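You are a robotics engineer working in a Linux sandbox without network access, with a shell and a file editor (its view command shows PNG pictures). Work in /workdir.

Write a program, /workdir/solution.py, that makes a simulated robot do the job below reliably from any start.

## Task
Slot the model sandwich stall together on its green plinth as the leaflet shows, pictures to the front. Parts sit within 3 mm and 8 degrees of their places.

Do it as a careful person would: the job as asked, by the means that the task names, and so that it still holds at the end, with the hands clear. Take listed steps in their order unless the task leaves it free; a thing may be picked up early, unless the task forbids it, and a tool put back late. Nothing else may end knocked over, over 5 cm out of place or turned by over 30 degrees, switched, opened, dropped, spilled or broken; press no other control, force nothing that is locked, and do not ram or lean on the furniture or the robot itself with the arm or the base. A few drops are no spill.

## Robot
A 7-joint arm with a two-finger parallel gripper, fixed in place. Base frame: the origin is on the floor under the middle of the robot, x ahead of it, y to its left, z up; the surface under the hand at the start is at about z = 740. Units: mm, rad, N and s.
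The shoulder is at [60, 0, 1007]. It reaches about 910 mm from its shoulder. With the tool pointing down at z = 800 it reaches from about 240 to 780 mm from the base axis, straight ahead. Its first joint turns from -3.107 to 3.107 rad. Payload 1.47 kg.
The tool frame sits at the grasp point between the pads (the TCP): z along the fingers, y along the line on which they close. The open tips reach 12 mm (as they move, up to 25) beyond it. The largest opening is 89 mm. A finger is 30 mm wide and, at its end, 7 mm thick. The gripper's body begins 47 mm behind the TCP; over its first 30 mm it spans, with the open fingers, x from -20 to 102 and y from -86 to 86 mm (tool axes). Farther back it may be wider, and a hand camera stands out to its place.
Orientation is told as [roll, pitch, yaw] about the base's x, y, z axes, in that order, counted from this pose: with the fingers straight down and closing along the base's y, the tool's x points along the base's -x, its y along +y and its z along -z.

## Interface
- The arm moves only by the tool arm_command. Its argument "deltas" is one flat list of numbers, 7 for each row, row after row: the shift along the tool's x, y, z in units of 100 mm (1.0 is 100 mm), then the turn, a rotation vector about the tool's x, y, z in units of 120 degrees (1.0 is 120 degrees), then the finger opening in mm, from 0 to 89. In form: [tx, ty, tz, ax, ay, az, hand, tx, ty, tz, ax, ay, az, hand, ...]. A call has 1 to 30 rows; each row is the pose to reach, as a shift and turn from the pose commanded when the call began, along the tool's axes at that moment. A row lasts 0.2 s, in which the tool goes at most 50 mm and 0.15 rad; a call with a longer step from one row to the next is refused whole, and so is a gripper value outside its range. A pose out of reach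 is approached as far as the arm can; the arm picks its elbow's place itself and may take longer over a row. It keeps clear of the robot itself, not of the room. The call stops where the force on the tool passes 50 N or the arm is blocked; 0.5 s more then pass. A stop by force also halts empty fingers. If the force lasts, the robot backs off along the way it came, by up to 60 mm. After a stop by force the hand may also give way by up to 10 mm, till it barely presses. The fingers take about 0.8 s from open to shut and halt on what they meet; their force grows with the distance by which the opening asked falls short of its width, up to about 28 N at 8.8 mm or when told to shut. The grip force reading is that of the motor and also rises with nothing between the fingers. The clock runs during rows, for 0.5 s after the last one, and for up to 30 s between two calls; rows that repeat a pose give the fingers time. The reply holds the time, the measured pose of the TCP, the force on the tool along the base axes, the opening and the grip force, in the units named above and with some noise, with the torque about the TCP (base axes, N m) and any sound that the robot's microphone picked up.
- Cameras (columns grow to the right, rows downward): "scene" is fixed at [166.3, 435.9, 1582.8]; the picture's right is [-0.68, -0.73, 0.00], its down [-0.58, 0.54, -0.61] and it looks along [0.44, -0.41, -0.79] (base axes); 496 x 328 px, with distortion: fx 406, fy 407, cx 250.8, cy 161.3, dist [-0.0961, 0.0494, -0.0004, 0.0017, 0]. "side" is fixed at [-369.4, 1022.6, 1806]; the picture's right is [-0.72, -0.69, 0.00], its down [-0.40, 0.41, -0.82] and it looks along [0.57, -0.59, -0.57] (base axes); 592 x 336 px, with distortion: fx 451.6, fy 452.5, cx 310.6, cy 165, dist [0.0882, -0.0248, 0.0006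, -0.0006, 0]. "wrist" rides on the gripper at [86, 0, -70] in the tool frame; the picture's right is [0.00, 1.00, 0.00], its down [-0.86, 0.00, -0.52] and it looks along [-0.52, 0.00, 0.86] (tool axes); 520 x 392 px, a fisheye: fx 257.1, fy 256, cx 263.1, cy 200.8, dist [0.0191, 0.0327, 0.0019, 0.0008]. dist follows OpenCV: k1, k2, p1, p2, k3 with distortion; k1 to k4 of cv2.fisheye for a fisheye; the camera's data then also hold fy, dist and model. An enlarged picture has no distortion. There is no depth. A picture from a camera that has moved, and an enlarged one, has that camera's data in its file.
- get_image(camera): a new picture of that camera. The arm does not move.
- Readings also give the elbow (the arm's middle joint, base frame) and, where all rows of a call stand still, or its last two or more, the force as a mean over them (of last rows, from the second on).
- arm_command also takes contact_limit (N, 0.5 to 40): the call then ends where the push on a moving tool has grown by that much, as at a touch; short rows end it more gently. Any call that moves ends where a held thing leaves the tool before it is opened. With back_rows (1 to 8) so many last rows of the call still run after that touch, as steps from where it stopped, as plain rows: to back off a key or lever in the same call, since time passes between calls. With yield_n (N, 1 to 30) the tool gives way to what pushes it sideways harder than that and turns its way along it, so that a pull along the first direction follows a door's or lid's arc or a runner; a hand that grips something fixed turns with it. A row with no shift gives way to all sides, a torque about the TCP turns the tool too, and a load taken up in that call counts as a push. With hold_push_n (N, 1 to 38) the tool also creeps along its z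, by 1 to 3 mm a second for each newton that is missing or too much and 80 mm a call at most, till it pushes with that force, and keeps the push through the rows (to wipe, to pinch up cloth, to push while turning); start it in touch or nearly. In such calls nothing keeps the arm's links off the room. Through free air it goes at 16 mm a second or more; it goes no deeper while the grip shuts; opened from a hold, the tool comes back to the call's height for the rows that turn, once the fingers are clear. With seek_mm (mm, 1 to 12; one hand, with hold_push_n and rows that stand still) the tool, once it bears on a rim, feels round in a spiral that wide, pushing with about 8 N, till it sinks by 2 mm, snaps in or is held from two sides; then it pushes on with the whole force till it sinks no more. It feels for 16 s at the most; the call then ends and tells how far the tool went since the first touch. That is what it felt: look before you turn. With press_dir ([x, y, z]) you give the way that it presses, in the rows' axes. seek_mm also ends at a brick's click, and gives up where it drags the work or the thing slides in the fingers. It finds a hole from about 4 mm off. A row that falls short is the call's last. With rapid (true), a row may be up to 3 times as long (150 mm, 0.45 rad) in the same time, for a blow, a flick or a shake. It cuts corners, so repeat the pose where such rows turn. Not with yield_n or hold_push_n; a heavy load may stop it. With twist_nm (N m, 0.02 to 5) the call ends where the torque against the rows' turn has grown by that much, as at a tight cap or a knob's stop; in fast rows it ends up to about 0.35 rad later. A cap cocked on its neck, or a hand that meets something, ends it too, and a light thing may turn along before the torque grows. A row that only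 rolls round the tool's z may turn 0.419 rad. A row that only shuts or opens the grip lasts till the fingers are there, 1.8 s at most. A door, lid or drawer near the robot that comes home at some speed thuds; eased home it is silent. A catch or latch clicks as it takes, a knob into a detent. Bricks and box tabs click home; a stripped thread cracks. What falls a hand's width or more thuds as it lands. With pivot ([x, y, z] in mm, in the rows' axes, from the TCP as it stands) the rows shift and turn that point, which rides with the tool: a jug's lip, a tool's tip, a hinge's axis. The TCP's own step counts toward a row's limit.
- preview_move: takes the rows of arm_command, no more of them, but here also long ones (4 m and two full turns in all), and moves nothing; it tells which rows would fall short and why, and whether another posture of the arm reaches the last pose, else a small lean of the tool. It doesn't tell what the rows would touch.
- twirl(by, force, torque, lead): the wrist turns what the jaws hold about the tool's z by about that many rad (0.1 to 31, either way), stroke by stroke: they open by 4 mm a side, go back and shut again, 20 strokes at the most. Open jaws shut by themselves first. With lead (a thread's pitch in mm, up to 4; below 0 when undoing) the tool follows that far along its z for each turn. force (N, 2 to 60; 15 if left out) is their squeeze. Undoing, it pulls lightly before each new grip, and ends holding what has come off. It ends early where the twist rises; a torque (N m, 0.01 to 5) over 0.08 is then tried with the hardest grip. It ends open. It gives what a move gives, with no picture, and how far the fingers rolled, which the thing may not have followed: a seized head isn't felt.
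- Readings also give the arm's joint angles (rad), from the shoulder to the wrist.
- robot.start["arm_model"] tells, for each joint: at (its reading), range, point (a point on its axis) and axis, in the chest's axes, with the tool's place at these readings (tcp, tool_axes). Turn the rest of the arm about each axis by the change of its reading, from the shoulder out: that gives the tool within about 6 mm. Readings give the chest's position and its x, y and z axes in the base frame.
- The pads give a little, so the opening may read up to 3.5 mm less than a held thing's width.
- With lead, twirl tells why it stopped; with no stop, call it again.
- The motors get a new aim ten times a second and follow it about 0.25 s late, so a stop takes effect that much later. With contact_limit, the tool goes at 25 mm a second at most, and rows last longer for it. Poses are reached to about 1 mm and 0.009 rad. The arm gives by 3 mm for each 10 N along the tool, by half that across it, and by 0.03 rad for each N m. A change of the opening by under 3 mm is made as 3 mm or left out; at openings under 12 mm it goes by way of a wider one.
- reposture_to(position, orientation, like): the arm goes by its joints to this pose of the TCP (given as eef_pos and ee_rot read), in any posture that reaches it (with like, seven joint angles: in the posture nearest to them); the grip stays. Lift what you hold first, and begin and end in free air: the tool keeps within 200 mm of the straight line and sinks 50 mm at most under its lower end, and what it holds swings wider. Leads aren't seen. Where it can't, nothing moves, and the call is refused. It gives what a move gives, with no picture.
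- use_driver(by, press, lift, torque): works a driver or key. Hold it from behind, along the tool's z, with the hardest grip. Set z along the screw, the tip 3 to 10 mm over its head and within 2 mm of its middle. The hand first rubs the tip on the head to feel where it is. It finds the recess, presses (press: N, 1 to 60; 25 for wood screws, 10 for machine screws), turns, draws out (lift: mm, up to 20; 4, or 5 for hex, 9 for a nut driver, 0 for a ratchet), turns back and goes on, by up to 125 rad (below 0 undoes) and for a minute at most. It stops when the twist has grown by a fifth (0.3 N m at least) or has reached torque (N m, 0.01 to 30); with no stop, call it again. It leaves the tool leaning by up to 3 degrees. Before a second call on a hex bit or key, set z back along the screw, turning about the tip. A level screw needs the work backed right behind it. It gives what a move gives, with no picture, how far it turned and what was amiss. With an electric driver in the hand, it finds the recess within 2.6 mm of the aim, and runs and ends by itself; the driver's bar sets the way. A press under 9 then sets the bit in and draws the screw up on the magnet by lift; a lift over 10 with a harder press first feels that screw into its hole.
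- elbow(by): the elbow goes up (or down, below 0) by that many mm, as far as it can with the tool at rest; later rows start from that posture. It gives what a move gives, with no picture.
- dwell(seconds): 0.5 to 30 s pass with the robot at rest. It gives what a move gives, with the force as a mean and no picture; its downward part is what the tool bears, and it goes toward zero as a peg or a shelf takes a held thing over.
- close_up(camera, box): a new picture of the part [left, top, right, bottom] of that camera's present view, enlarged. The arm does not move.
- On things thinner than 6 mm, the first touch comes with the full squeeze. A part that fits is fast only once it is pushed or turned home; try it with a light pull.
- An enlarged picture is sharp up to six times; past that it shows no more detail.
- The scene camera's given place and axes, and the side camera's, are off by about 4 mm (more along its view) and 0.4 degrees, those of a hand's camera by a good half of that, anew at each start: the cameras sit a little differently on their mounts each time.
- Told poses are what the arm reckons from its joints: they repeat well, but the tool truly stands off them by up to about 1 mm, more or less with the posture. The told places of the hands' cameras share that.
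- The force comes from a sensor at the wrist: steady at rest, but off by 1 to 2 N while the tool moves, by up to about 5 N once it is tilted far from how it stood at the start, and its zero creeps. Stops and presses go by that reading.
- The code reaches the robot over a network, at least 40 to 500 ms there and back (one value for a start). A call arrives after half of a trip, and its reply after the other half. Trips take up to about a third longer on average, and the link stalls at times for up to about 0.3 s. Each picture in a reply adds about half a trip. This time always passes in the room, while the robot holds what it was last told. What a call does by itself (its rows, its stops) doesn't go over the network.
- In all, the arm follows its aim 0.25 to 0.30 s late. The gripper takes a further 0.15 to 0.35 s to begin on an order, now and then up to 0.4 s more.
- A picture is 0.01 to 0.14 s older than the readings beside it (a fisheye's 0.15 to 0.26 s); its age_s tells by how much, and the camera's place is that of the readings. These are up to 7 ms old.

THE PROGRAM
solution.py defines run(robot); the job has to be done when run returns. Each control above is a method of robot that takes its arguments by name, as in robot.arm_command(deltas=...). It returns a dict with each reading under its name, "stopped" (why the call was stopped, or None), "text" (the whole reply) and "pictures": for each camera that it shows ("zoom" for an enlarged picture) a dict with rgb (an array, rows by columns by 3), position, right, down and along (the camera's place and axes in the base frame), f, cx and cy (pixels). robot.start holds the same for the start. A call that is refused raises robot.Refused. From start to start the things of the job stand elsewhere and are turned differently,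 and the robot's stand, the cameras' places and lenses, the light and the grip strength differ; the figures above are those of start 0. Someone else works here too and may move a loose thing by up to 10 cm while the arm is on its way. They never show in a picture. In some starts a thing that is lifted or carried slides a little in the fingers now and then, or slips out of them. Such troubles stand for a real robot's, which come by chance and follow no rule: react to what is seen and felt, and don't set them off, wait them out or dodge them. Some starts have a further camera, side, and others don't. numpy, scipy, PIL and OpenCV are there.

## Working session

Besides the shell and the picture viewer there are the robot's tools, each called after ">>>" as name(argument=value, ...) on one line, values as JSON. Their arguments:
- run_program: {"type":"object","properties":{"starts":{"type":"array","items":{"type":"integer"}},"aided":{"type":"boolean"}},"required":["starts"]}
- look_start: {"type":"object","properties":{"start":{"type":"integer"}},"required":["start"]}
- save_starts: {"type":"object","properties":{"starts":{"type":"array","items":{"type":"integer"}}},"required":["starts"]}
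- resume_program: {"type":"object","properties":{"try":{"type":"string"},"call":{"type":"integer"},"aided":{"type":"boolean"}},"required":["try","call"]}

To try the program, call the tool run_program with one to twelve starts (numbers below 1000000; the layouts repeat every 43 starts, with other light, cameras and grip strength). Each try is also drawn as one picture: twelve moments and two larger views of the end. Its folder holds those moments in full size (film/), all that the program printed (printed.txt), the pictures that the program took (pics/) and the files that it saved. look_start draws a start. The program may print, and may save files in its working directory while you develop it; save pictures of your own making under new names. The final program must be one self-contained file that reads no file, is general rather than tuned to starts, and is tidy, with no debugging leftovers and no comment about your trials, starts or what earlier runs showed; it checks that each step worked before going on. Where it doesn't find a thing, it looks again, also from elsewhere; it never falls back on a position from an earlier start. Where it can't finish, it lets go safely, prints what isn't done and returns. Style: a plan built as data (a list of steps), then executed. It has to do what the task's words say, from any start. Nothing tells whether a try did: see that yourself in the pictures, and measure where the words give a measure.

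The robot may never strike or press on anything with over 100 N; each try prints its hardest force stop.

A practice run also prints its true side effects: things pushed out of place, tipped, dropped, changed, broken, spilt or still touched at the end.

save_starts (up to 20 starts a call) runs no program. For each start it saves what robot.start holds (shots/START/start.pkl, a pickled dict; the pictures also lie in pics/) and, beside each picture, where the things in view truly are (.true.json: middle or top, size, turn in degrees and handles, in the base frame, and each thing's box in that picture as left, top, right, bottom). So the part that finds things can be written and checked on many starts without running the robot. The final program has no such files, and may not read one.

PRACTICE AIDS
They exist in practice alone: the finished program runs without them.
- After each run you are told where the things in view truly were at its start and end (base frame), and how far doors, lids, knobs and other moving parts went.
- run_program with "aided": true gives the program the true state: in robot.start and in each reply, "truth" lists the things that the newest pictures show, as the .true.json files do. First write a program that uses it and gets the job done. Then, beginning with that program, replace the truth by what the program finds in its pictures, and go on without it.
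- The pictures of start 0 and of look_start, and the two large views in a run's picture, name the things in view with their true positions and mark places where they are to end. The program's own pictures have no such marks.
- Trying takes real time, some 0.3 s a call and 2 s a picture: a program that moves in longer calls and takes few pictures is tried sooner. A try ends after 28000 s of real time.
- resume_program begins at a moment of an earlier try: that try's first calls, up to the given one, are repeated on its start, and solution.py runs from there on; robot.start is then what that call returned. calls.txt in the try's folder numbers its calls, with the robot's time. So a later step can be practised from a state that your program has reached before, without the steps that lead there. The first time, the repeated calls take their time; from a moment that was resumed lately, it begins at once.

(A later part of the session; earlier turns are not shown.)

```bash
cd /workdir && wc -l src/*.py dev/*.py && cat build.sh && cat src/1_shapes.py src/2_kit.py
```

```text
   298 src/1_shapes.py
   128 src/2_kit.py
   405 src/3_vision.py
   218 src/4_arm.py
    60 src/5_plan.py
   793 src/6_job.py
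    22 dev/b1.py
    52 dev/base.py
    37 dev/c1.py
    54 dev/collect.py
    11 dev/d1.py
     9 dev/d2.py
    13 dev/d3.py
     7 dev/d4.py
    22 dev/d5.py
    18 dev/d6.py
    19 dev/d7.py
    23 dev/drop.py
    23 dev/e1.py
    30 dev/e2.py
     9 dev/e3.py
     9 dev/ed.py
    15 dev/f1.py
    40 dev/fit0.py
    17 dev/g1.py
     6 dev/g2.py
    35 dev/kin0.py
    18 dev/kin_only.py
    16 dev/lib.py
    10 dev/m2.py
     4 dev/m3.py
     5 dev/m4.py
    17 dev/m5.py
    23 dev/meas.py
     2 dev/only.py
    11 dev/rs.py
    18 dev/rv.py
    16 dev/s2.py
    11 dev/s3.py
    14 dev/show.py
    56 dev/sim.py
    44 dev/sim2.py
    24 dev/survey.py
    31 dev/t1.py
    22 dev/t2.py
    26 dev/t3.py
    15 dev/v0.py
    21 dev/v1.py
    24 dev/v10.py
    14 dev/v11.py
    11 dev/v2.py
    17 dev/v3.py
     6 dev/v4.py
     9 dev/v5.py
    11 dev/v6.py
     6 dev/v7.py
     6 dev/v8.py
     5 dev/v9.py
   116 dev/wrap.py
    16 dev/x.py
  3018 total
#!/bin/bash
# ./build.sh [final | extra.py]
cd /workdir; cat src/[0-9]*.py > solution.py
if [ "$1" != final ]; then [ -n "$1" ] && cat "$1" >> solution.py; cat dev/wrap.py >> solution.py; fi
python3 -c "import ast;ast.parse(open('/workdir/solution.py').read())" && wc -l solution.py
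"""Slots the model sandwich stall together on its plinth, in the leaflet's order.

Every thing has a model of edges and convex solids. The edges are fitted to enlarged
pictures to tell where it is; the solids tell what hides it and where the hand has room.
Lengths are in mm and angles in degrees. Poses are 4 x 4 matrices.
"""
import collections
import contextlib
import functools
import itertools
from dataclasses import dataclass, field

import cv2
import numpy as np
from scipy.ndimage import gaussian_filter, gaussian_filter1d, maximum_filter
from scipy.spatial import ConvexHull
from scipy.spatial.transform import Rotation

norm = np.linalg.norm
UP = np.array([0.0, 0.0, 1.0])


class Trouble(Exception):
    """A step did not work as it should."""


class Hopeless(Trouble):
    """A trouble that another attempt would not mend."""


# ---------------------------------------------------------------- poses

def pose(shift=(0, 0, 0), turn=(0, 0, 0)):
    """The pose with this shift and this rotation vector."""
    result = np.eye(4)
    result[:3, :3] = cv2.Rodrigues(np.radians(np.asarray(turn, float)))[0]
    result[:3, 3] = shift
    return result


def at(x, y, z):
    return pose((x, y, z))


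def rx(angle):
    return pose(turn=(angle, 0, 0))


def ry(angle):
    return pose(turn=(0, angle, 0))


def rz(angle):
    return pose(turn=(0, 0, angle))


def frame(origin, *axes):
    result = pose(origin)
    result[:3, :3] = Rotation.from_matrix(np.column_stack(axes)).as_matrix()
    return result


def inv(a):
    result = np.eye(4)
    result[:3, :3] = a[:3, :3].T
    result[:3, 3] = -a[:3, 3] @ a[:3, :3]
    return result


def apply(a, points):
    return np.asarray(points, float) @ a[:3, :3].T + a[:3, 3]


def turn_of(a):
    return Rotation.from_matrix(a[:3, :3]).as_rotvec(degrees=True)


def apart(a, b):
    """The distance and the angle between two poses."""
    return norm(a[:3, 3] - b[:3, 3]), norm(turn_of(inv(a) @ b))


def between(a, b, share):
    step = inv(a) @ b
    return a @ pose(step[:3, 3] * share, turn_of(step) * share)


def unit(v):
    return v / np.maximum(norm(v, axis=-1, keepdims=True), 1e-9)


def angle_between(u, v):
    return np.degrees(np.arccos(np.clip(unit(u) @ unit(v), -1, 1)))


def swing(u, v):
    """The least rotation that takes direction u to direction v."""
    return pose(turn=unit(np.cross(u, v)) * angle_between(u, v))


# ---------------------------------------------------------------- shapes

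def along(a, b, spacing, least=2):
    """Points spread evenly between a and b."""
    count = max(least, int(norm(b - a) / spacing))
    return a + np.outer((np.arange(count) + 0.5) / count, b - a)


class Shape:
    """Convex solids, each given by its corners, and the edges that show in pictures.

    An edge is (start, end, dark), where dark points to its darker side or is zero.
    A turned shape also has a profile of (radius, z), which gives its outline in each view.
    """

    def __init__(self, solids=(), edges=(), profile=()):
        self.solids = [np.array(corners, float) for corners in solids]
        self.edges, self.profile = list(edges), profile

    def __add__(self, other):
        return Shape(self.solids + other.solids, self.edges + other.edges, self.profile)

    def hulls(self):
        return [ConvexHull(corners) for corners in self.solids]

    def planes(self):
        """The faces of all solids, and the index at which each solid's faces begin."""
        faces = [np.unique(hull.equations.round(5), axis=0) for hull in self.hulls]
        return np.vstack(faces), np.cumsum([0] + [len(f) for f in faces[:-1]])

    def skin(self):
        """Points along the creases of the solids."""
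        points = list(self.solids)
        for hull in self.hulls:
            for i, k in itertools.product(range(len(hull.simplices)), range(3)):
                j = hull.neighbors[i, k]
                a, b = hull.points[np.delete(hull.simplices[i], k)]
                creased = hull.equations[i, :3] @ hull.equations[j, :3] < 0.999
                if i < j and creased and norm(b - a) > 6:
                    points.append(along(a, b, max(4.5, norm(b - a) / 14), 1))
        return np.vstack(points)

    def flesh(self):
        """Points spread through the solids."""
        corners = np.vstack(self.solids)
        points = np.random.default_rng(0).uniform(corners.min(0), corners.max(0), (900, 3))
        return points[self.distance(points) < 0][:100].astype(np.float32)

    def centre(self):
        corners = np.vstack(self.solids)
        return (corners.min(0) + corners.max(0)) / 2

    def radius(self):
        return norm(np.vstack(self.solids) - self.centre, axis=1).max()

    def fixed_marks(self):
        return self.marks_of(self.edges)

    @staticmethod
    def marks_of(edges):
        """Rows of point, direction, dark side and edge length, spread along the edges."""
        rows = [np.zeros((0, 10))]
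        for a, b, dark in edges:
            points = along(a, b, 1.0)
            rest = np.r_[unit(b - a), dark, norm(b - a)]
            rows.append(np.c_[points, np.tile(rest, (len(points), 1))])
        return np.vstack(rows)

    def marks(self, eye):
        """The marks on the edges, with those on the outline as seen from the eye."""
        limbs = []
        for (r0, z0), (r1, z1) in zip(self.profile, self.profile[1:]):
            if abs(z1 - z0) < 2.5:
                continue
            reach = (r0 + (r1 - r0) * (eye[2] - z0) / (z1 - z0)) / max(norm(eye[:2]), 1e-6)
            for side in (-1, 1) if abs(reach) < 1 else ():
                w = np.arctan2(eye[1], eye[0]) + side * np.arccos(reach)
                out = np.array([np.cos(w), np.sin(w), 0])
                limbs.append(edge(r0 * out + z0 * UP, r1 * out + z1 * UP))
        return np.vstack([self.fixed_marks, self.marks_of(limbs)])

    def distance(self, points):
        """How far each point is outside the solids, or less near their corners."""
        planes, starts = self.planes
        heights = points @ planes[:, :3].T + planes[:, 3]
        return np.maximum.reduceat(heights, starts, axis=1).min(1)

    def entry(self, eye, points, grow=0.0):
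        """The share of the way from the eye to each point that is clear of the grown solids."""
        planes, starts = self.planes
        rays, shares = points - eye, np.ones(len(points))
        near = norm(np.cross(unit(rays), self.centre - eye), axis=1) < self.radius + 3
        height = planes[:, :3] @ eye + planes[:, 3] - grow
        slope = rays[near] @ planes[:, :3].T
        slope[slope == 0] = 1e-9
        crossing = -height / slope
        enter = np.maximum.reduceat(np.where(slope < 0, crossing, 0.05), starts, axis=1)
        leave = np.minimum.reduceat(np.where(slope > 0, crossing, 1.0), starts, axis=1)
        enter = np.maximum(enter, 0.05)
        shares[near] = np.where(enter < np.minimum(leave, 1.0), enter, 1.0).min(1)
        return shares


def edge(start, end, dark=(0, 0, 0)):
    return np.array([start, end, dark], float)


def loop(points, dark=False):
    """The edges round a flat polygon, whose inside may be dark."""
    points = np.array(points, float)
    return [edge(a, b, dark * unit(points.mean(0) - (a + b) / 2))
            for a, b in zip(points, np.roll(points, -1, 0)) if norm(b - a) > 0.5]


def corners(xs, ys, zs):
    return np.array(list(itertools.product(xs, ys, zs)), float)


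def oblong(x, y, z, length, width):
    return [(x + i * length / 2, y + j * width / 2, z)
            for i, j in ((-1, -1), (1, -1), (1, 1), (-1, 1))]


def circle(radius, z, sides):
    w = np.arange(sides) * 2 * np.pi / sides
    return np.c_[radius * np.cos(w), radius * np.sin(w), np.full(sides, z)]


def block(length, width, low, high, y=0.0, sharp=True):
    """A box; one with rounded corners shows no upright edges."""
    foot, top = (np.array(oblong(0, y, z, length, width), float) for z in (low, high))
    uprights = [edge(a, b) for a, b in zip(foot, top)] if sharp else []
    return Shape([np.vstack([foot, top])], loop(foot) + loop(top) + uprights)


def slot(x, y, z, length, width, dark=True):
    return Shape(edges=loop(oblong(x, y, z, length, width), dark))


def plate(*pieces):
    """A 3 mm plate, from the (x, z) of its right half, in convex pieces from the bottom up."""
    half = [point for piece in pieces for point in piece]
    outline = half + [(-x, z) for x, z in reversed(half)]
    front, back = (np.array([(x, y, z) for x, z in outline]) for y in (-1.5, 1.5))
    solids = [np.vstack([corners((-x, x), (-1.5, 1.5), (z,)) for x, z in piece])
              for piece in pieces]
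    return Shape(solids, loop(front) + loop(back) + [edge(a, b) for a, b in zip(front, back)])


def foot_tab(length):
    return [(length / 2 - 2, -10), (length / 2, -8), (length / 2, 0)]


def top_tab(length, z):
    return [(length / 2, z), (length / 2, z + 4), (length / 2 - 2, z + 6)]


def turned(*pieces):
    """A round shape, from its (radius, z) in convex pieces from the bottom up."""
    profile = [point for piece in pieces for point in piece]
    solids = [np.vstack([circle(r, z, 12) for r, z in piece]) for piece in pieces]
    rings = [loop(circle(r, z, 24)) for r, z in dict.fromkeys(profile) if r > 3]
    return Shape(solids, itertools.chain(*rings), profile)


class Thing:
    """A shape at a pose, which is counted from its parent if it has one."""

    def __init__(self, name, shape=None, local=None, parent=None):
        self.name, self.shape, self.local, self.parent = name, shape, local, parent

    def pose_given(self, known):
        """Its pose if the things in known had the poses told there."""
        if self in known:
            return known[self]
        return self.local if self.parent is None else self.parent.pose_given(known) @ self.local

    @property
    def pose(self):
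        return self.pose_given({})

    @property
    def centre(self):
        return apply(self.pose, self.shape.centre)

    def rides_on(self, other):
        return self is other or (self.parent is not None and self.parent.rides_on(other))

    def put(self, where, parent=None):
        self.local = where if parent is None else inv(parent.pose) @ where
        self.parent = parent


# ---------------------------------------------------------------- the kit and the hand
# Seen from the front, a part's x goes right, its y back and its z up. Its origin is the
# middle of the face that it stands on; that of the plinth and the board is on top.

CROWN = [(7.5, 27), (16.5, 29.3), (22, 34.7), (24, 42), (22, 50), (14, 64), (8, 70)]
TRUNK = [(11, 0), (7.5, 27)]
SIDE_WALL = plate(foot_tab(26), [(21, 0), (21, 74)], top_tab(16, 74))

# The parts board has a holder for each part; that of a plate is a slot for its tab.
HOLDERS = {
    "plinth": (0, -45, 16), "back wall": (-200, 90, 0), "left wall": (-240, 5, 0),
    "right wall": (240, 90, 0), "dotted panel": (200, 5, 0), "counter": (75, 85, 10),
    "roof": (-52, 85, 16), "sign": (-200, -80, 0), "dark tree": (165, 90, 0),
    "pale tree": (-160, 5, -12), "table": (195, -80, 0), "parasol": (253, -80, -12),
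    "chalkboard": (145, -80, 0),
}
TABS = {"back wall": 56, "dotted panel": 42, "sign": 30, "left wall": 26, "right wall": 26,
        "pale tree": 22, "chalkboard": 18, "dark tree": 13}

SHAPES = {
    "board": sum((slot(*HOLDERS[name][:2], 0, tab + 0.5, 3.5) for name, tab in TABS.items()),
                 block(560, 260, -16, 0)),
    "plinth": (block(210, 120, -16, 0) + slot(-40, 45, 0, 56.5, 3.5)
               + slot(-86.5, 21.5, 0, 3.5, 26.5) + slot(6.5, 21.5, 0, 3.5, 26.5)
               + slot(-40, -2, 0, 42.5, 3.5) + slot(66, 28, 0, 13.5, 3.5)
               + slot(58, -31, 0, 8.5, 8.5) + slot(-78, -42, 0, 18.5, 3.5)),
    "back wall": plate(foot_tab(56), [(48, 0), (48, 74)]),
    "left wall": SIDE_WALL,
    "right wall": SIDE_WALL,
    "dotted panel": plate(foot_tab(42), [(48, 0), (48, 32)], top_tab(36, 32)),
    "counter": block(86, 24, 0, 6, sharp=False) + slot(0, 0, 6, 36.5, 3.5, False),
    "roof": (block(116, 56, 0, 3) + block(50, 13, 3, 13.5) + slot(0, 0, 13.5, 30.5, 3.5)
             + slot(-46.5, 4, 3, 4.2, 17.2, False) + slot(46.5, 4, 3, 4.2, 17.2, False)
             + Shape([corners((-58, 58), (-29.5, -28), (-9, 3))],
                     [edge((-58, -29.5, 3), (58, -29.5, 3))])),
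    "sign": plate(foot_tab(30),
                  [(27, 0), (29.8, 1.2), (31, 4), (31, 28), (29.8, 30.8), (27, 32)]),
    "dark tree": plate(foot_tab(13), TRUNK, CROWN + [(3.4, 71.2), (1.75, 68.5), (1.75, 36)]),
    "pale tree": plate([(1.75, 36), (1.75, 0)] + TRUNK, CROWN + [(0, 72)]),
    "table": (turned([(2.5, -10), (4, -8.3), (4, 0)], [(11, 0), (11, 3), (7, 6)],
                     [(7, 6), (7, 19)], [(17, 19), (16.8, 26.7)])
              + Shape(edges=loop(circle(3.5, 27, 12)))),
    "parasol": turned([(0.5, 0), (2, 3.5), (2, 52)], [(23, 52), (23, 60), (2, 71)],
                      [(2, 71), (3, 73), (0.7, 77)]),
    "chalkboard": plate(foot_tab(18), [(14, 0), (14, 40)]),
}

# The things of one plain colour, as the logarithms of red and of blue over green.
TINTS = {"plinth": (-0.13, -0.5), "table": (0.05, -0.1), "parasol": (0.6, -1.4)}

# The plates that have a picture on one face only.
PLAIN_BACKED = ("back wall", "dotted panel", "sign", "chalkboard")

# How loose things come to rest on a level floor, as (tilt about x, after a turn about y).
RESTS = {name: [(90, 0)] for name in TABS} | {
    "plinth": [(0, 0)], "counter": [(0, 0), (90, 0)], "roof": [(-9, 0), (180, 0)],
    "table": [(76, 0), (180, 0)], "parasol": [(51, 0), (67, 0), (144, 0)]}

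# How a part may be let go on the bench, so that it lies or tips into a rest that gives a new grip.
LEANING = [(tilt, spin) for tilt in (50, -50) for spin in (0, 90, 180, 270)]
STOPOVERS = {name: [(90, 0), (-90, 0), *LEANING] for name in TABS} | {
    "counter": [(0, 0), (40, 0), (-40, 0), (180, 0), (140, 0), (-140, 0), (0, 50), (0, -50)],
    "roof": [(-9, 0), (0, 72), (0, -72), (50, 0), (-50, 0), (180, 0)],
    "table": [(0, -100)], "parasol": [(0, -67)]}

# Where the pads may take a flat part by its edges: (x, z, angle from x to their line, width).
SIDE_EDGES = [(0, 62, 0, 42), (0, 37, 0, 42), (0, 12, 0, 42), (17.5, 37, 90, 74)]
TREE_EDGES = [(0, 41, 0, 48), (0, 12, 0, 19)]
EDGE_HOLDS = {
    "back wall": [(40, 37, 90, 74), (0, -4, 0, 56)],
    "left wall": SIDE_EDGES, "right wall": SIDE_EDGES,
    "dotted panel": [(38, 16, 90, 32), (0, 14, 90, 48)],
    "counter": [(0, 0, 90, 24), (28, 0, 90, 24)],
    "roof": [(42, 0, 90, 57.5), (0, 0, 90, 57.5)],
    "sign": [(0, 24, 0, 62), (0, 10, 0, 62), (22, 16, 90, 32), (0, 11, 90, 42)],
    "dark tree": TREE_EDGES, "pale tree": TREE_EDGES,
    "chalkboard": [(0, 34, 0, 28), (0, 8, 0, 28), (0, 15, 90, 50)],
}

# For the flat parts that end level: the frame of their middle plane, and their thickness.
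SLABS = {"counter": (at(0, 0, 3) @ rx(90), 6), "roof": (at(0, -0.75, 1.5) @ rx(90), 3)}

# The bench under the board, the room behind it in which the leaflet stands, and the wall to its right.
BENCH = 740.0
SURROUNDINGS = Shape([
    corners((-1500, 1500), (-1500, 1500), (-100, -16)),
    np.vstack([corners((-320, 320), (143, 500), (-16,)), corners((-320, 320), (295, 500), (262,))]),
    corners((620, 700), (-1500, 1500), (-16, 900)),
])


def tip_of(gap):
    """How far the fingertips reach beyond the TCP."""
    return np.interp(gap, (24, 36, 48, 62, 76, 89), (25, 24.7, 23.4, 20.9, 17.2, 12.4))


def prism(half_width, side, *outline):
    """The corners of a link of the gripper, from its (y, z) outline."""
    return [(x, side * y, z) for x in (-half_width, half_width) for y, z in outline]


@functools.lru_cache(maxsize=None)
def hand_shape(gap):
    """The fingers, the gripper's body, its camera and the wrist, in the tool frame."""
    tip, inner = tip_of(gap), gap / 2
    outer, back, joint = inner + 6.5, inner + 13.3, (inner + 30.5, tip - 56.5)
    out, high = (np.interp(gap, (3, 36, 60, 89), sizes)
                 for sizes in ((55, 69, 78, 87), (-37.5, -45.5, -52, -62)))
    solids = []
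    for side in (-1, 1):
        solids += [
            prism(15.5, side, (inner, tip - 40), (inner, tip - 2), (outer, tip - 2), (outer, tip - 40))
            + prism(13.5, side, (inner, tip), (outer, tip)),
            prism(8, side, (outer, tip - 42), (outer, tip - 9), (back, tip - 9), (back, tip - 42)),
            prism(14, side, (inner + 1, tip - 42), (inner + 17, tip - 44), (inner + 19, -50), (5, -50)),
            prism(8.5, side, (back + 1, tip - 41), joint, (back, tip - 60)),
            prism(6.5, side, joint, (out, high), (out, high - 6), (45, high - 22)),
        ]
    solids += [
        np.vstack([corners((-22, 29), (-53, 53), (-47,)), corners((-37, 37), (-53, 53), (-155,))]),
        corners((-57, -25), (-16, 16), (-80, -122)),
        prism(13, 1, (77, -76), (97, -65), (110, -88), (90, -100)) @ np.eye(3)[[1, 0, 2]],
        prism(6, 1, (90, -85), (90, -100), (30, -115), (30, -130)) @ np.eye(3)[[1, 0, 2]],
        np.vstack([circle(42, -155, 8), circle(55, -290, 8)]),
    ]
    return Shape(solids)
```

```bash
cd /workdir && cat src/4_arm.py
```

```text
# ---------------------------------------------------------------- the arm

DOWN = ry(180)


class Chain:
    """The arm's joints, as its model tells them."""

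    def __init__(self, start):
        model = start["arm_model"]
        chest = frame(start["chest position"], *start["chest axes"])
        self.zero = np.array(model["at"])
        self.points = apply(chest, model["point"])
        self.axes = unit(np.array(model["axis"]) @ chest[:3, :3].T)
        self.tool = chest @ frame(model["tcp"], *model["tool_axes"])
        self.low, self.high = (np.array(model["range"]) + (0.15, -0.15)).T
        self.low[3] = 0.6

    def forward(self, joints):
        """The tool's pose, and a point on each joint's axis with that axis."""
        where, points, axes = np.eye(4), [], []
        for point, axis, angle in zip(self.points, self.axes, np.degrees(joints - self.zero)):
            points.append(apply(where, point))
            axes.append(where[:3, :3] @ axis)
            joint = pose(turn=axis * angle)
            joint[:3, 3] = point - joint[:3, :3] @ point
            where = where @ joint
        return where @ self.tool, np.array(points), np.array(axes)

    def solve(self, goal, like=None):
        """Joint angles for a tool pose, or None; like the given ones, or with the elbow up."""
        heading = np.arctan2(*(goal[1::-1, 3] - self.points[0, 1::-1]))
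        level = swing(goal[:3, 2], -UP) @ goal
        roll = (heading - np.arctan2(level[1, 0], level[0, 0]) + np.pi) % (2 * np.pi) - np.pi
        joints = np.array([heading, 0.4, 0, 1.5, 0, 1.2, roll]) if like is None else like
        low, high = np.minimum(self.low, joints - 0.1), np.maximum(self.high, joints + 0.1)
        if like is None:
            low, high = self.low, self.high
        for _ in range(30):
            joints = np.clip(joints, low, high)
            tool, points, axes = self.forward(joints)
            miss = np.r_[goal[:3, 3] - tool[:3, 3], 300 * np.radians(turn_of(goal @ inv(tool)))]
            if norm(miss) < 0.2:
                return joints
            slopes = np.vstack([np.cross(axes, tool[:3, 3] - points).T, 300 * axes.T])
            slopes[:, 2] = 0
            step = np.linalg.solve(slopes.T @ slopes + 30 * np.eye(7), slopes.T @ miss)
            joints = joints + step * min(1.0, 0.5 / abs(step).max())
        return None


class Arm:
    """Moves the hand, and keeps the thing that stands for it where the hand is."""

    def __init__(self, robot):
        self.robot, self.chain = robot, Chain(robot.start)
        self.hand = Thing("hand")
        self.base = Thing("base", turned([(100, -400), (100, 150)]), pose(self.chain.points[1]))
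        self.trim = np.eye(4)
        self.read(robot.start)
        self.opening = min(89.0, self.gap)
        self.lenses = robot.start["pictures"]
        self.cameras = {name: Thing(name, local=told_pose(lens))
                        for name, lens in self.lenses.items()}
        self.mount = inv(self.chain.tool) @ self.cameras["wrist"].local
        self.cameras["wrist"] = Thing("wrist", local=self.mount, parent=self.hand)

    @property
    def pose(self):
        return self.hand.local

    def read(self, reply):
        self.told = pose(reply["eef_pos"])
        self.told[:3, :3] = Rotation.from_euler("xyz", reply["ee_rot"]).as_matrix() @ DOWN[:3, :3]
        self.hand.local = self.told @ self.trim
        self.gap = float(reply["finger_gap"])
        self.hand.shape = hand_shape(round(2 * self.gap) / 2)
        self.joints = np.array(reply["joint angles"], float)
        self.force = np.array(reply["ft_force"], float)
        self.stopped = reply["stopped"]

    def call(self, control, **arguments):
        try:
            return getattr(self.robot, control)(**arguments)
        except self.robot.Refused as refusal:
            raise Trouble(f"the robot refused a call ({refusal})") from refusal

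    def follow(self, path, rest=2, **options):
        """Runs through the poses and rests at the last; tells whether it got there."""
        path = list(path) + [path[-1]] * rest
        while path:
            back, deltas = inv(self.pose), []
            while path and len(deltas) < 7 * 30 and norm(turn_of(back @ path[0])) < 165:
                goal = path.pop(0)
                step = back @ goal
                deltas += [*step[:3, 3] / 100, *turn_of(step) / 120, self.opening]
            self.read(self.call("arm_command", deltas=[float(d) for d in deltas], **options))
            if self.stopped or max(np.divide(apart(self.pose, goal), (15, 4))) > 1:
                return False
        return True

    def line(self, goal, step=12.0, **options):
        """Goes straight to a pose, by that many mm a row."""
        distance, angle = apart(self.pose, goal)
        count = int(np.ceil(max(distance / step, angle / 5, 1)))
        return self.follow([between(self.pose, goal, (k + 1) / count) for k in range(count)],
                           **options)

    def shift(self, by, **options):
        return self.line(pose(by) @ self.pose, **options)

    def raise_elbow(self):
        """Brings the elbow back on top if it has drifted to one side."""
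        shoulder, elbow, wrist = self.chain.forward(self.joints)[1][1::2]
        if abs((elbow - shoulder) @ unit(np.cross(UP, wrist - shoulder))) > 70:
            self.read(self.call("elbow", by=200))

    def fingers(self, opening):
        self.opening = float(np.clip(opening, 0, 89))
        self.follow([self.pose], rest=3)

    def look(self, points, camera="wrist"):
        """An enlarged picture that takes in the points."""
        lens = self.lenses[camera]
        spots = pixels(lens, apply(inv(self.cameras[camera].pose), points))
        size = np.array(lens["rgb"].shape[1::-1])
        low, high = np.clip(spots.min(0), 0, size), np.clip(spots.max(0), 0, size)
        half = np.minimum(max(*(high - low) / 2, size[0] / 12), size / 2)
        middle = np.clip((low + high) / 2, half, size - half)
        box = [int(round(v)) for v in (*(middle - half), *(middle + half))]
        picture = self.call("close_up", camera=camera, box=box)["pictures"]["zoom"]
        if camera == "wrist":
            self.hand.local = told_pose(picture) @ inv(self.mount)
            self.trim = inv(self.told) @ self.hand.local
        return View(picture, self.cameras[camera], self.hand)


class Room:
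    """Tells how much room the hand and its load have among things that stand still."""

    def __init__(self, things):
        self.obstacles = [(thing.shape, thing.pose) for thing in things]

    def around(self, shape, where, enough):
        least = enough
        for other, place in self.obstacles:
            there = inv(place) @ where
            if shape.distance(apply(inv(there), [other.centre]))[0] - other.radius < least:
                least = min(least, other.distance(apply(there, shape.skin)).min(),
                            shape.distance(apply(inv(there), other.skin)).min())
                if least < -1:
                    break
        return least

    def left(self, where, gap, load=None, enough=40.0):
        """The least distance to a thing, with the hand at this pose and opening."""
        least = self.around(hand_shape(round(gap)), where, enough)
        if load is not None and least > -1:
            least = self.around(load.shape, pose(-6 * UP) @ where @ load.local, least)
        return least


def ladder(chain, where, like):
    """Heights and joint angles on the way up from a pose, drawn in as far as reach needs."""
    inward, draw, rungs = -unit(where[:3, 3] * (1, 1, 0)), 0, []
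    for rise in (15, 30, 55, 80, 110, 150, 200, 260):
        for draw in range(draw, 200, 10):
            joints = chain.solve(pose(UP * rise + draw * inward) @ where, like)
            if joints is not None:
                rungs.append((where[2, 3] + rise, joints))
                break
    return rungs


def rows_through(chain, stops, room, gap, load, margin):
    """Rows along straight lines in joint space, shorter near things, or None if too near."""
    ends = [chain.forward(joints)[0] for joints in (stops[0], stops[-1])]
    tight = [min(4.0, room.left(end, gap, load)) - 1.0 for end in ends]
    rows = [ends[0]]
    for a, b in zip(stops, stops[1:]):
        share = 0.0
        pace = max(np.multiply(apart(chain.forward(a)[0], chain.forward(b)[0]), (1.2, 6)).max(),
                   300 * abs(b - a).max(), 1e-6)
        free = room.left(rows[-1], gap, load)
        while share < 1:
            share = min(1.0, share + np.clip(1.1 * free, 7, 40) / pace)
            rows.append(chain.forward(a + share * (b - a))[0])
            free = room.left(rows[-1], gap, load)
            near = (t + margin / 70 * apart(rows[-1], end)[0] for t, end in zip(tight, ends))
            if free < min(margin, *near):
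                return None
    return rows[1:]


def route(arm, goal, room, gap, load):
    """Rows that take the hand to the goal over whatever is in the way, or None."""
    joints = arm.chain.solve(goal)
    if joints is None:
        return None
    up, down = ladder(arm.chain, arm.pose, arm.joints), ladder(arm.chain, goal, joints)[::-1]
    heights = [0] + sorted(height for height, _ in up + down)
    for margin, top in itertools.product((16, 7, 2.5), heights):
        stops = [arm.joints, *(rung for height, rung in up + down if height <= top), joints]
        rows = rows_through(arm.chain, stops, room, gap, load, margin)
        if rows:
            return evened([arm.pose, *rows[:-1], goal])
    return None


def evened(path):
    """The path after its first pose, with no step too long for a row."""
    rows = []
    for a, b in zip(path, path[1:]):
        count = int(np.ceil(max(*np.divide(apart(a, b), (45, 8)), 1)))
        rows += [between(a, b, (k + 1) / count) for k in range(count)]
    return rows
```

```bash
cd /workdir && cat src/5_plan.py
```

```text
# ---------------------------------------------------------------- the plan

@dataclass(eq=False)
class Step:
    """One picture of the leaflet."""
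    part: str
    onto: tuple         # the things that take it
    place: tuple        # where it ends, in the plinth's frame
    turns: tuple        # the ways it may face
    depth: float        # how far it slides in
    aside: tuple        # where it waits for a look at both halves of the joint
    holds: tuple        # where the pads may take it: (x, z, width), the best first
    play: tuple = (0.8, 0.3)    # how far off along its x and y it still goes in
    bevel: tuple = (1.5, 0)     # how much farther off it is caught by a bevel
    home: tuple = (-3.0, 1.8)   # between which heights over its place it is in
    rest: np.ndarray = field(default_factory=pose)      # its pose there, if not upright


ANY = tuple(range(0, 360, 15))
PLAN = [
    Step("back wall", ("plinth",), (-40, 45, 0), (0,), 10, (0, -9),
         ((0, 60, 3), (15, 60, 3), (-15, 60, 3))),
    Step("left wall", ("plinth",), (-86.5, 21.5, 0), (-90, 90), 10, (-13, -4), ((0, 63, 3),)),
    Step("right wall", ("plinth",), (6.5, 21.5, 0), (90, -90), 10, (13, -4), ((0, 63, 3),)),
    Step("dotted panel", ("plinth",), (-40, -2, 0), (0,), 10, (0, -10),
         ((0, 24, 3), (0, 28, 3), (0, 32, 3))),
    Step("counter", ("dotted panel",), (-40, -2, 32), (0,), 6, (0, -24), ((0, 5, 24),)),
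    Step("roof", ("left wall", "right wall"), (-40, 17.5, 74), (0,), 6, (0, -45),
         ((0, 13, 13), (0, 14.3, 13)), (0.6, 1.1), (0, 1.5)),
    Step("sign", ("roof",), (-40, 17.5, 87.5), (0,), 10, (0, -10), ((0, 20, 3),)),
    Step("dark tree", ("plinth",), (66, 28, 0), (0,), 10, (0, -9), ((0, 44, 3), (0, 52, 3))),
    Step("pale tree", ("dark tree",), (66, 28, 0), (90, -90), 72, (0, -14),
         ((20.5, 50, 3), (-20.5, 50, 3)), (0.5, 0.8), (0, 1)),
    Step("table", ("plinth",), (58, -31, 0), ANY, 10, (0, -26),
         ((0, 23, 34), (0, 1.5, 22)), (0.8, 0.8), (1, 1)),
    Step("parasol", ("table",), (58, -31, 7), ANY, 20, (0, -12), ((0, 56, 46),),
         (1.5, 1.5), (1.5, 1.5)),
    Step("chalkboard", ("plinth",), (-78, -42, 0), (0,), 10, (0, -9),
         ((0, 30, 3), (-4, 39, 3))),
]
STEPS = {step.part: step for step in PLAN}

# The height on each thing at which it takes another part.
MOUTHS = {"plinth": 0, "dotted panel": 38, "left wall": 80, "right wall": 80, "roof": 13.5,
          "dark tree": 50, "table": 27}


def parkings(name):
    """Steps that stand a plate in one of the board's slots for a new grip, the most useful first."""
    for spin in (0, 90, -90, 78, -78, 102, -102) if name in TABS else ():
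        x, _, z = apply(ry(spin), SHAPES[name].fixed_marks[:, :3]).T
        sunk = x[z < z.min() + 9.5]
        rest = at(-(sunk.min() + sunk.max()) / 2, 0, -12 - z.min()) @ ry(spin)
        for holder, tab in TABS.items():
            spare = tab + 0.5 - np.ptp(sunk)
            if spare > 0:
                yield Step(name, ("board",), (*HOLDERS[holder][:2], 0), (0, 180), 12, (0, -9), (),
                           (0.6 + spare / 2, 0.3), home=(-7, 6), rest=rest)
```

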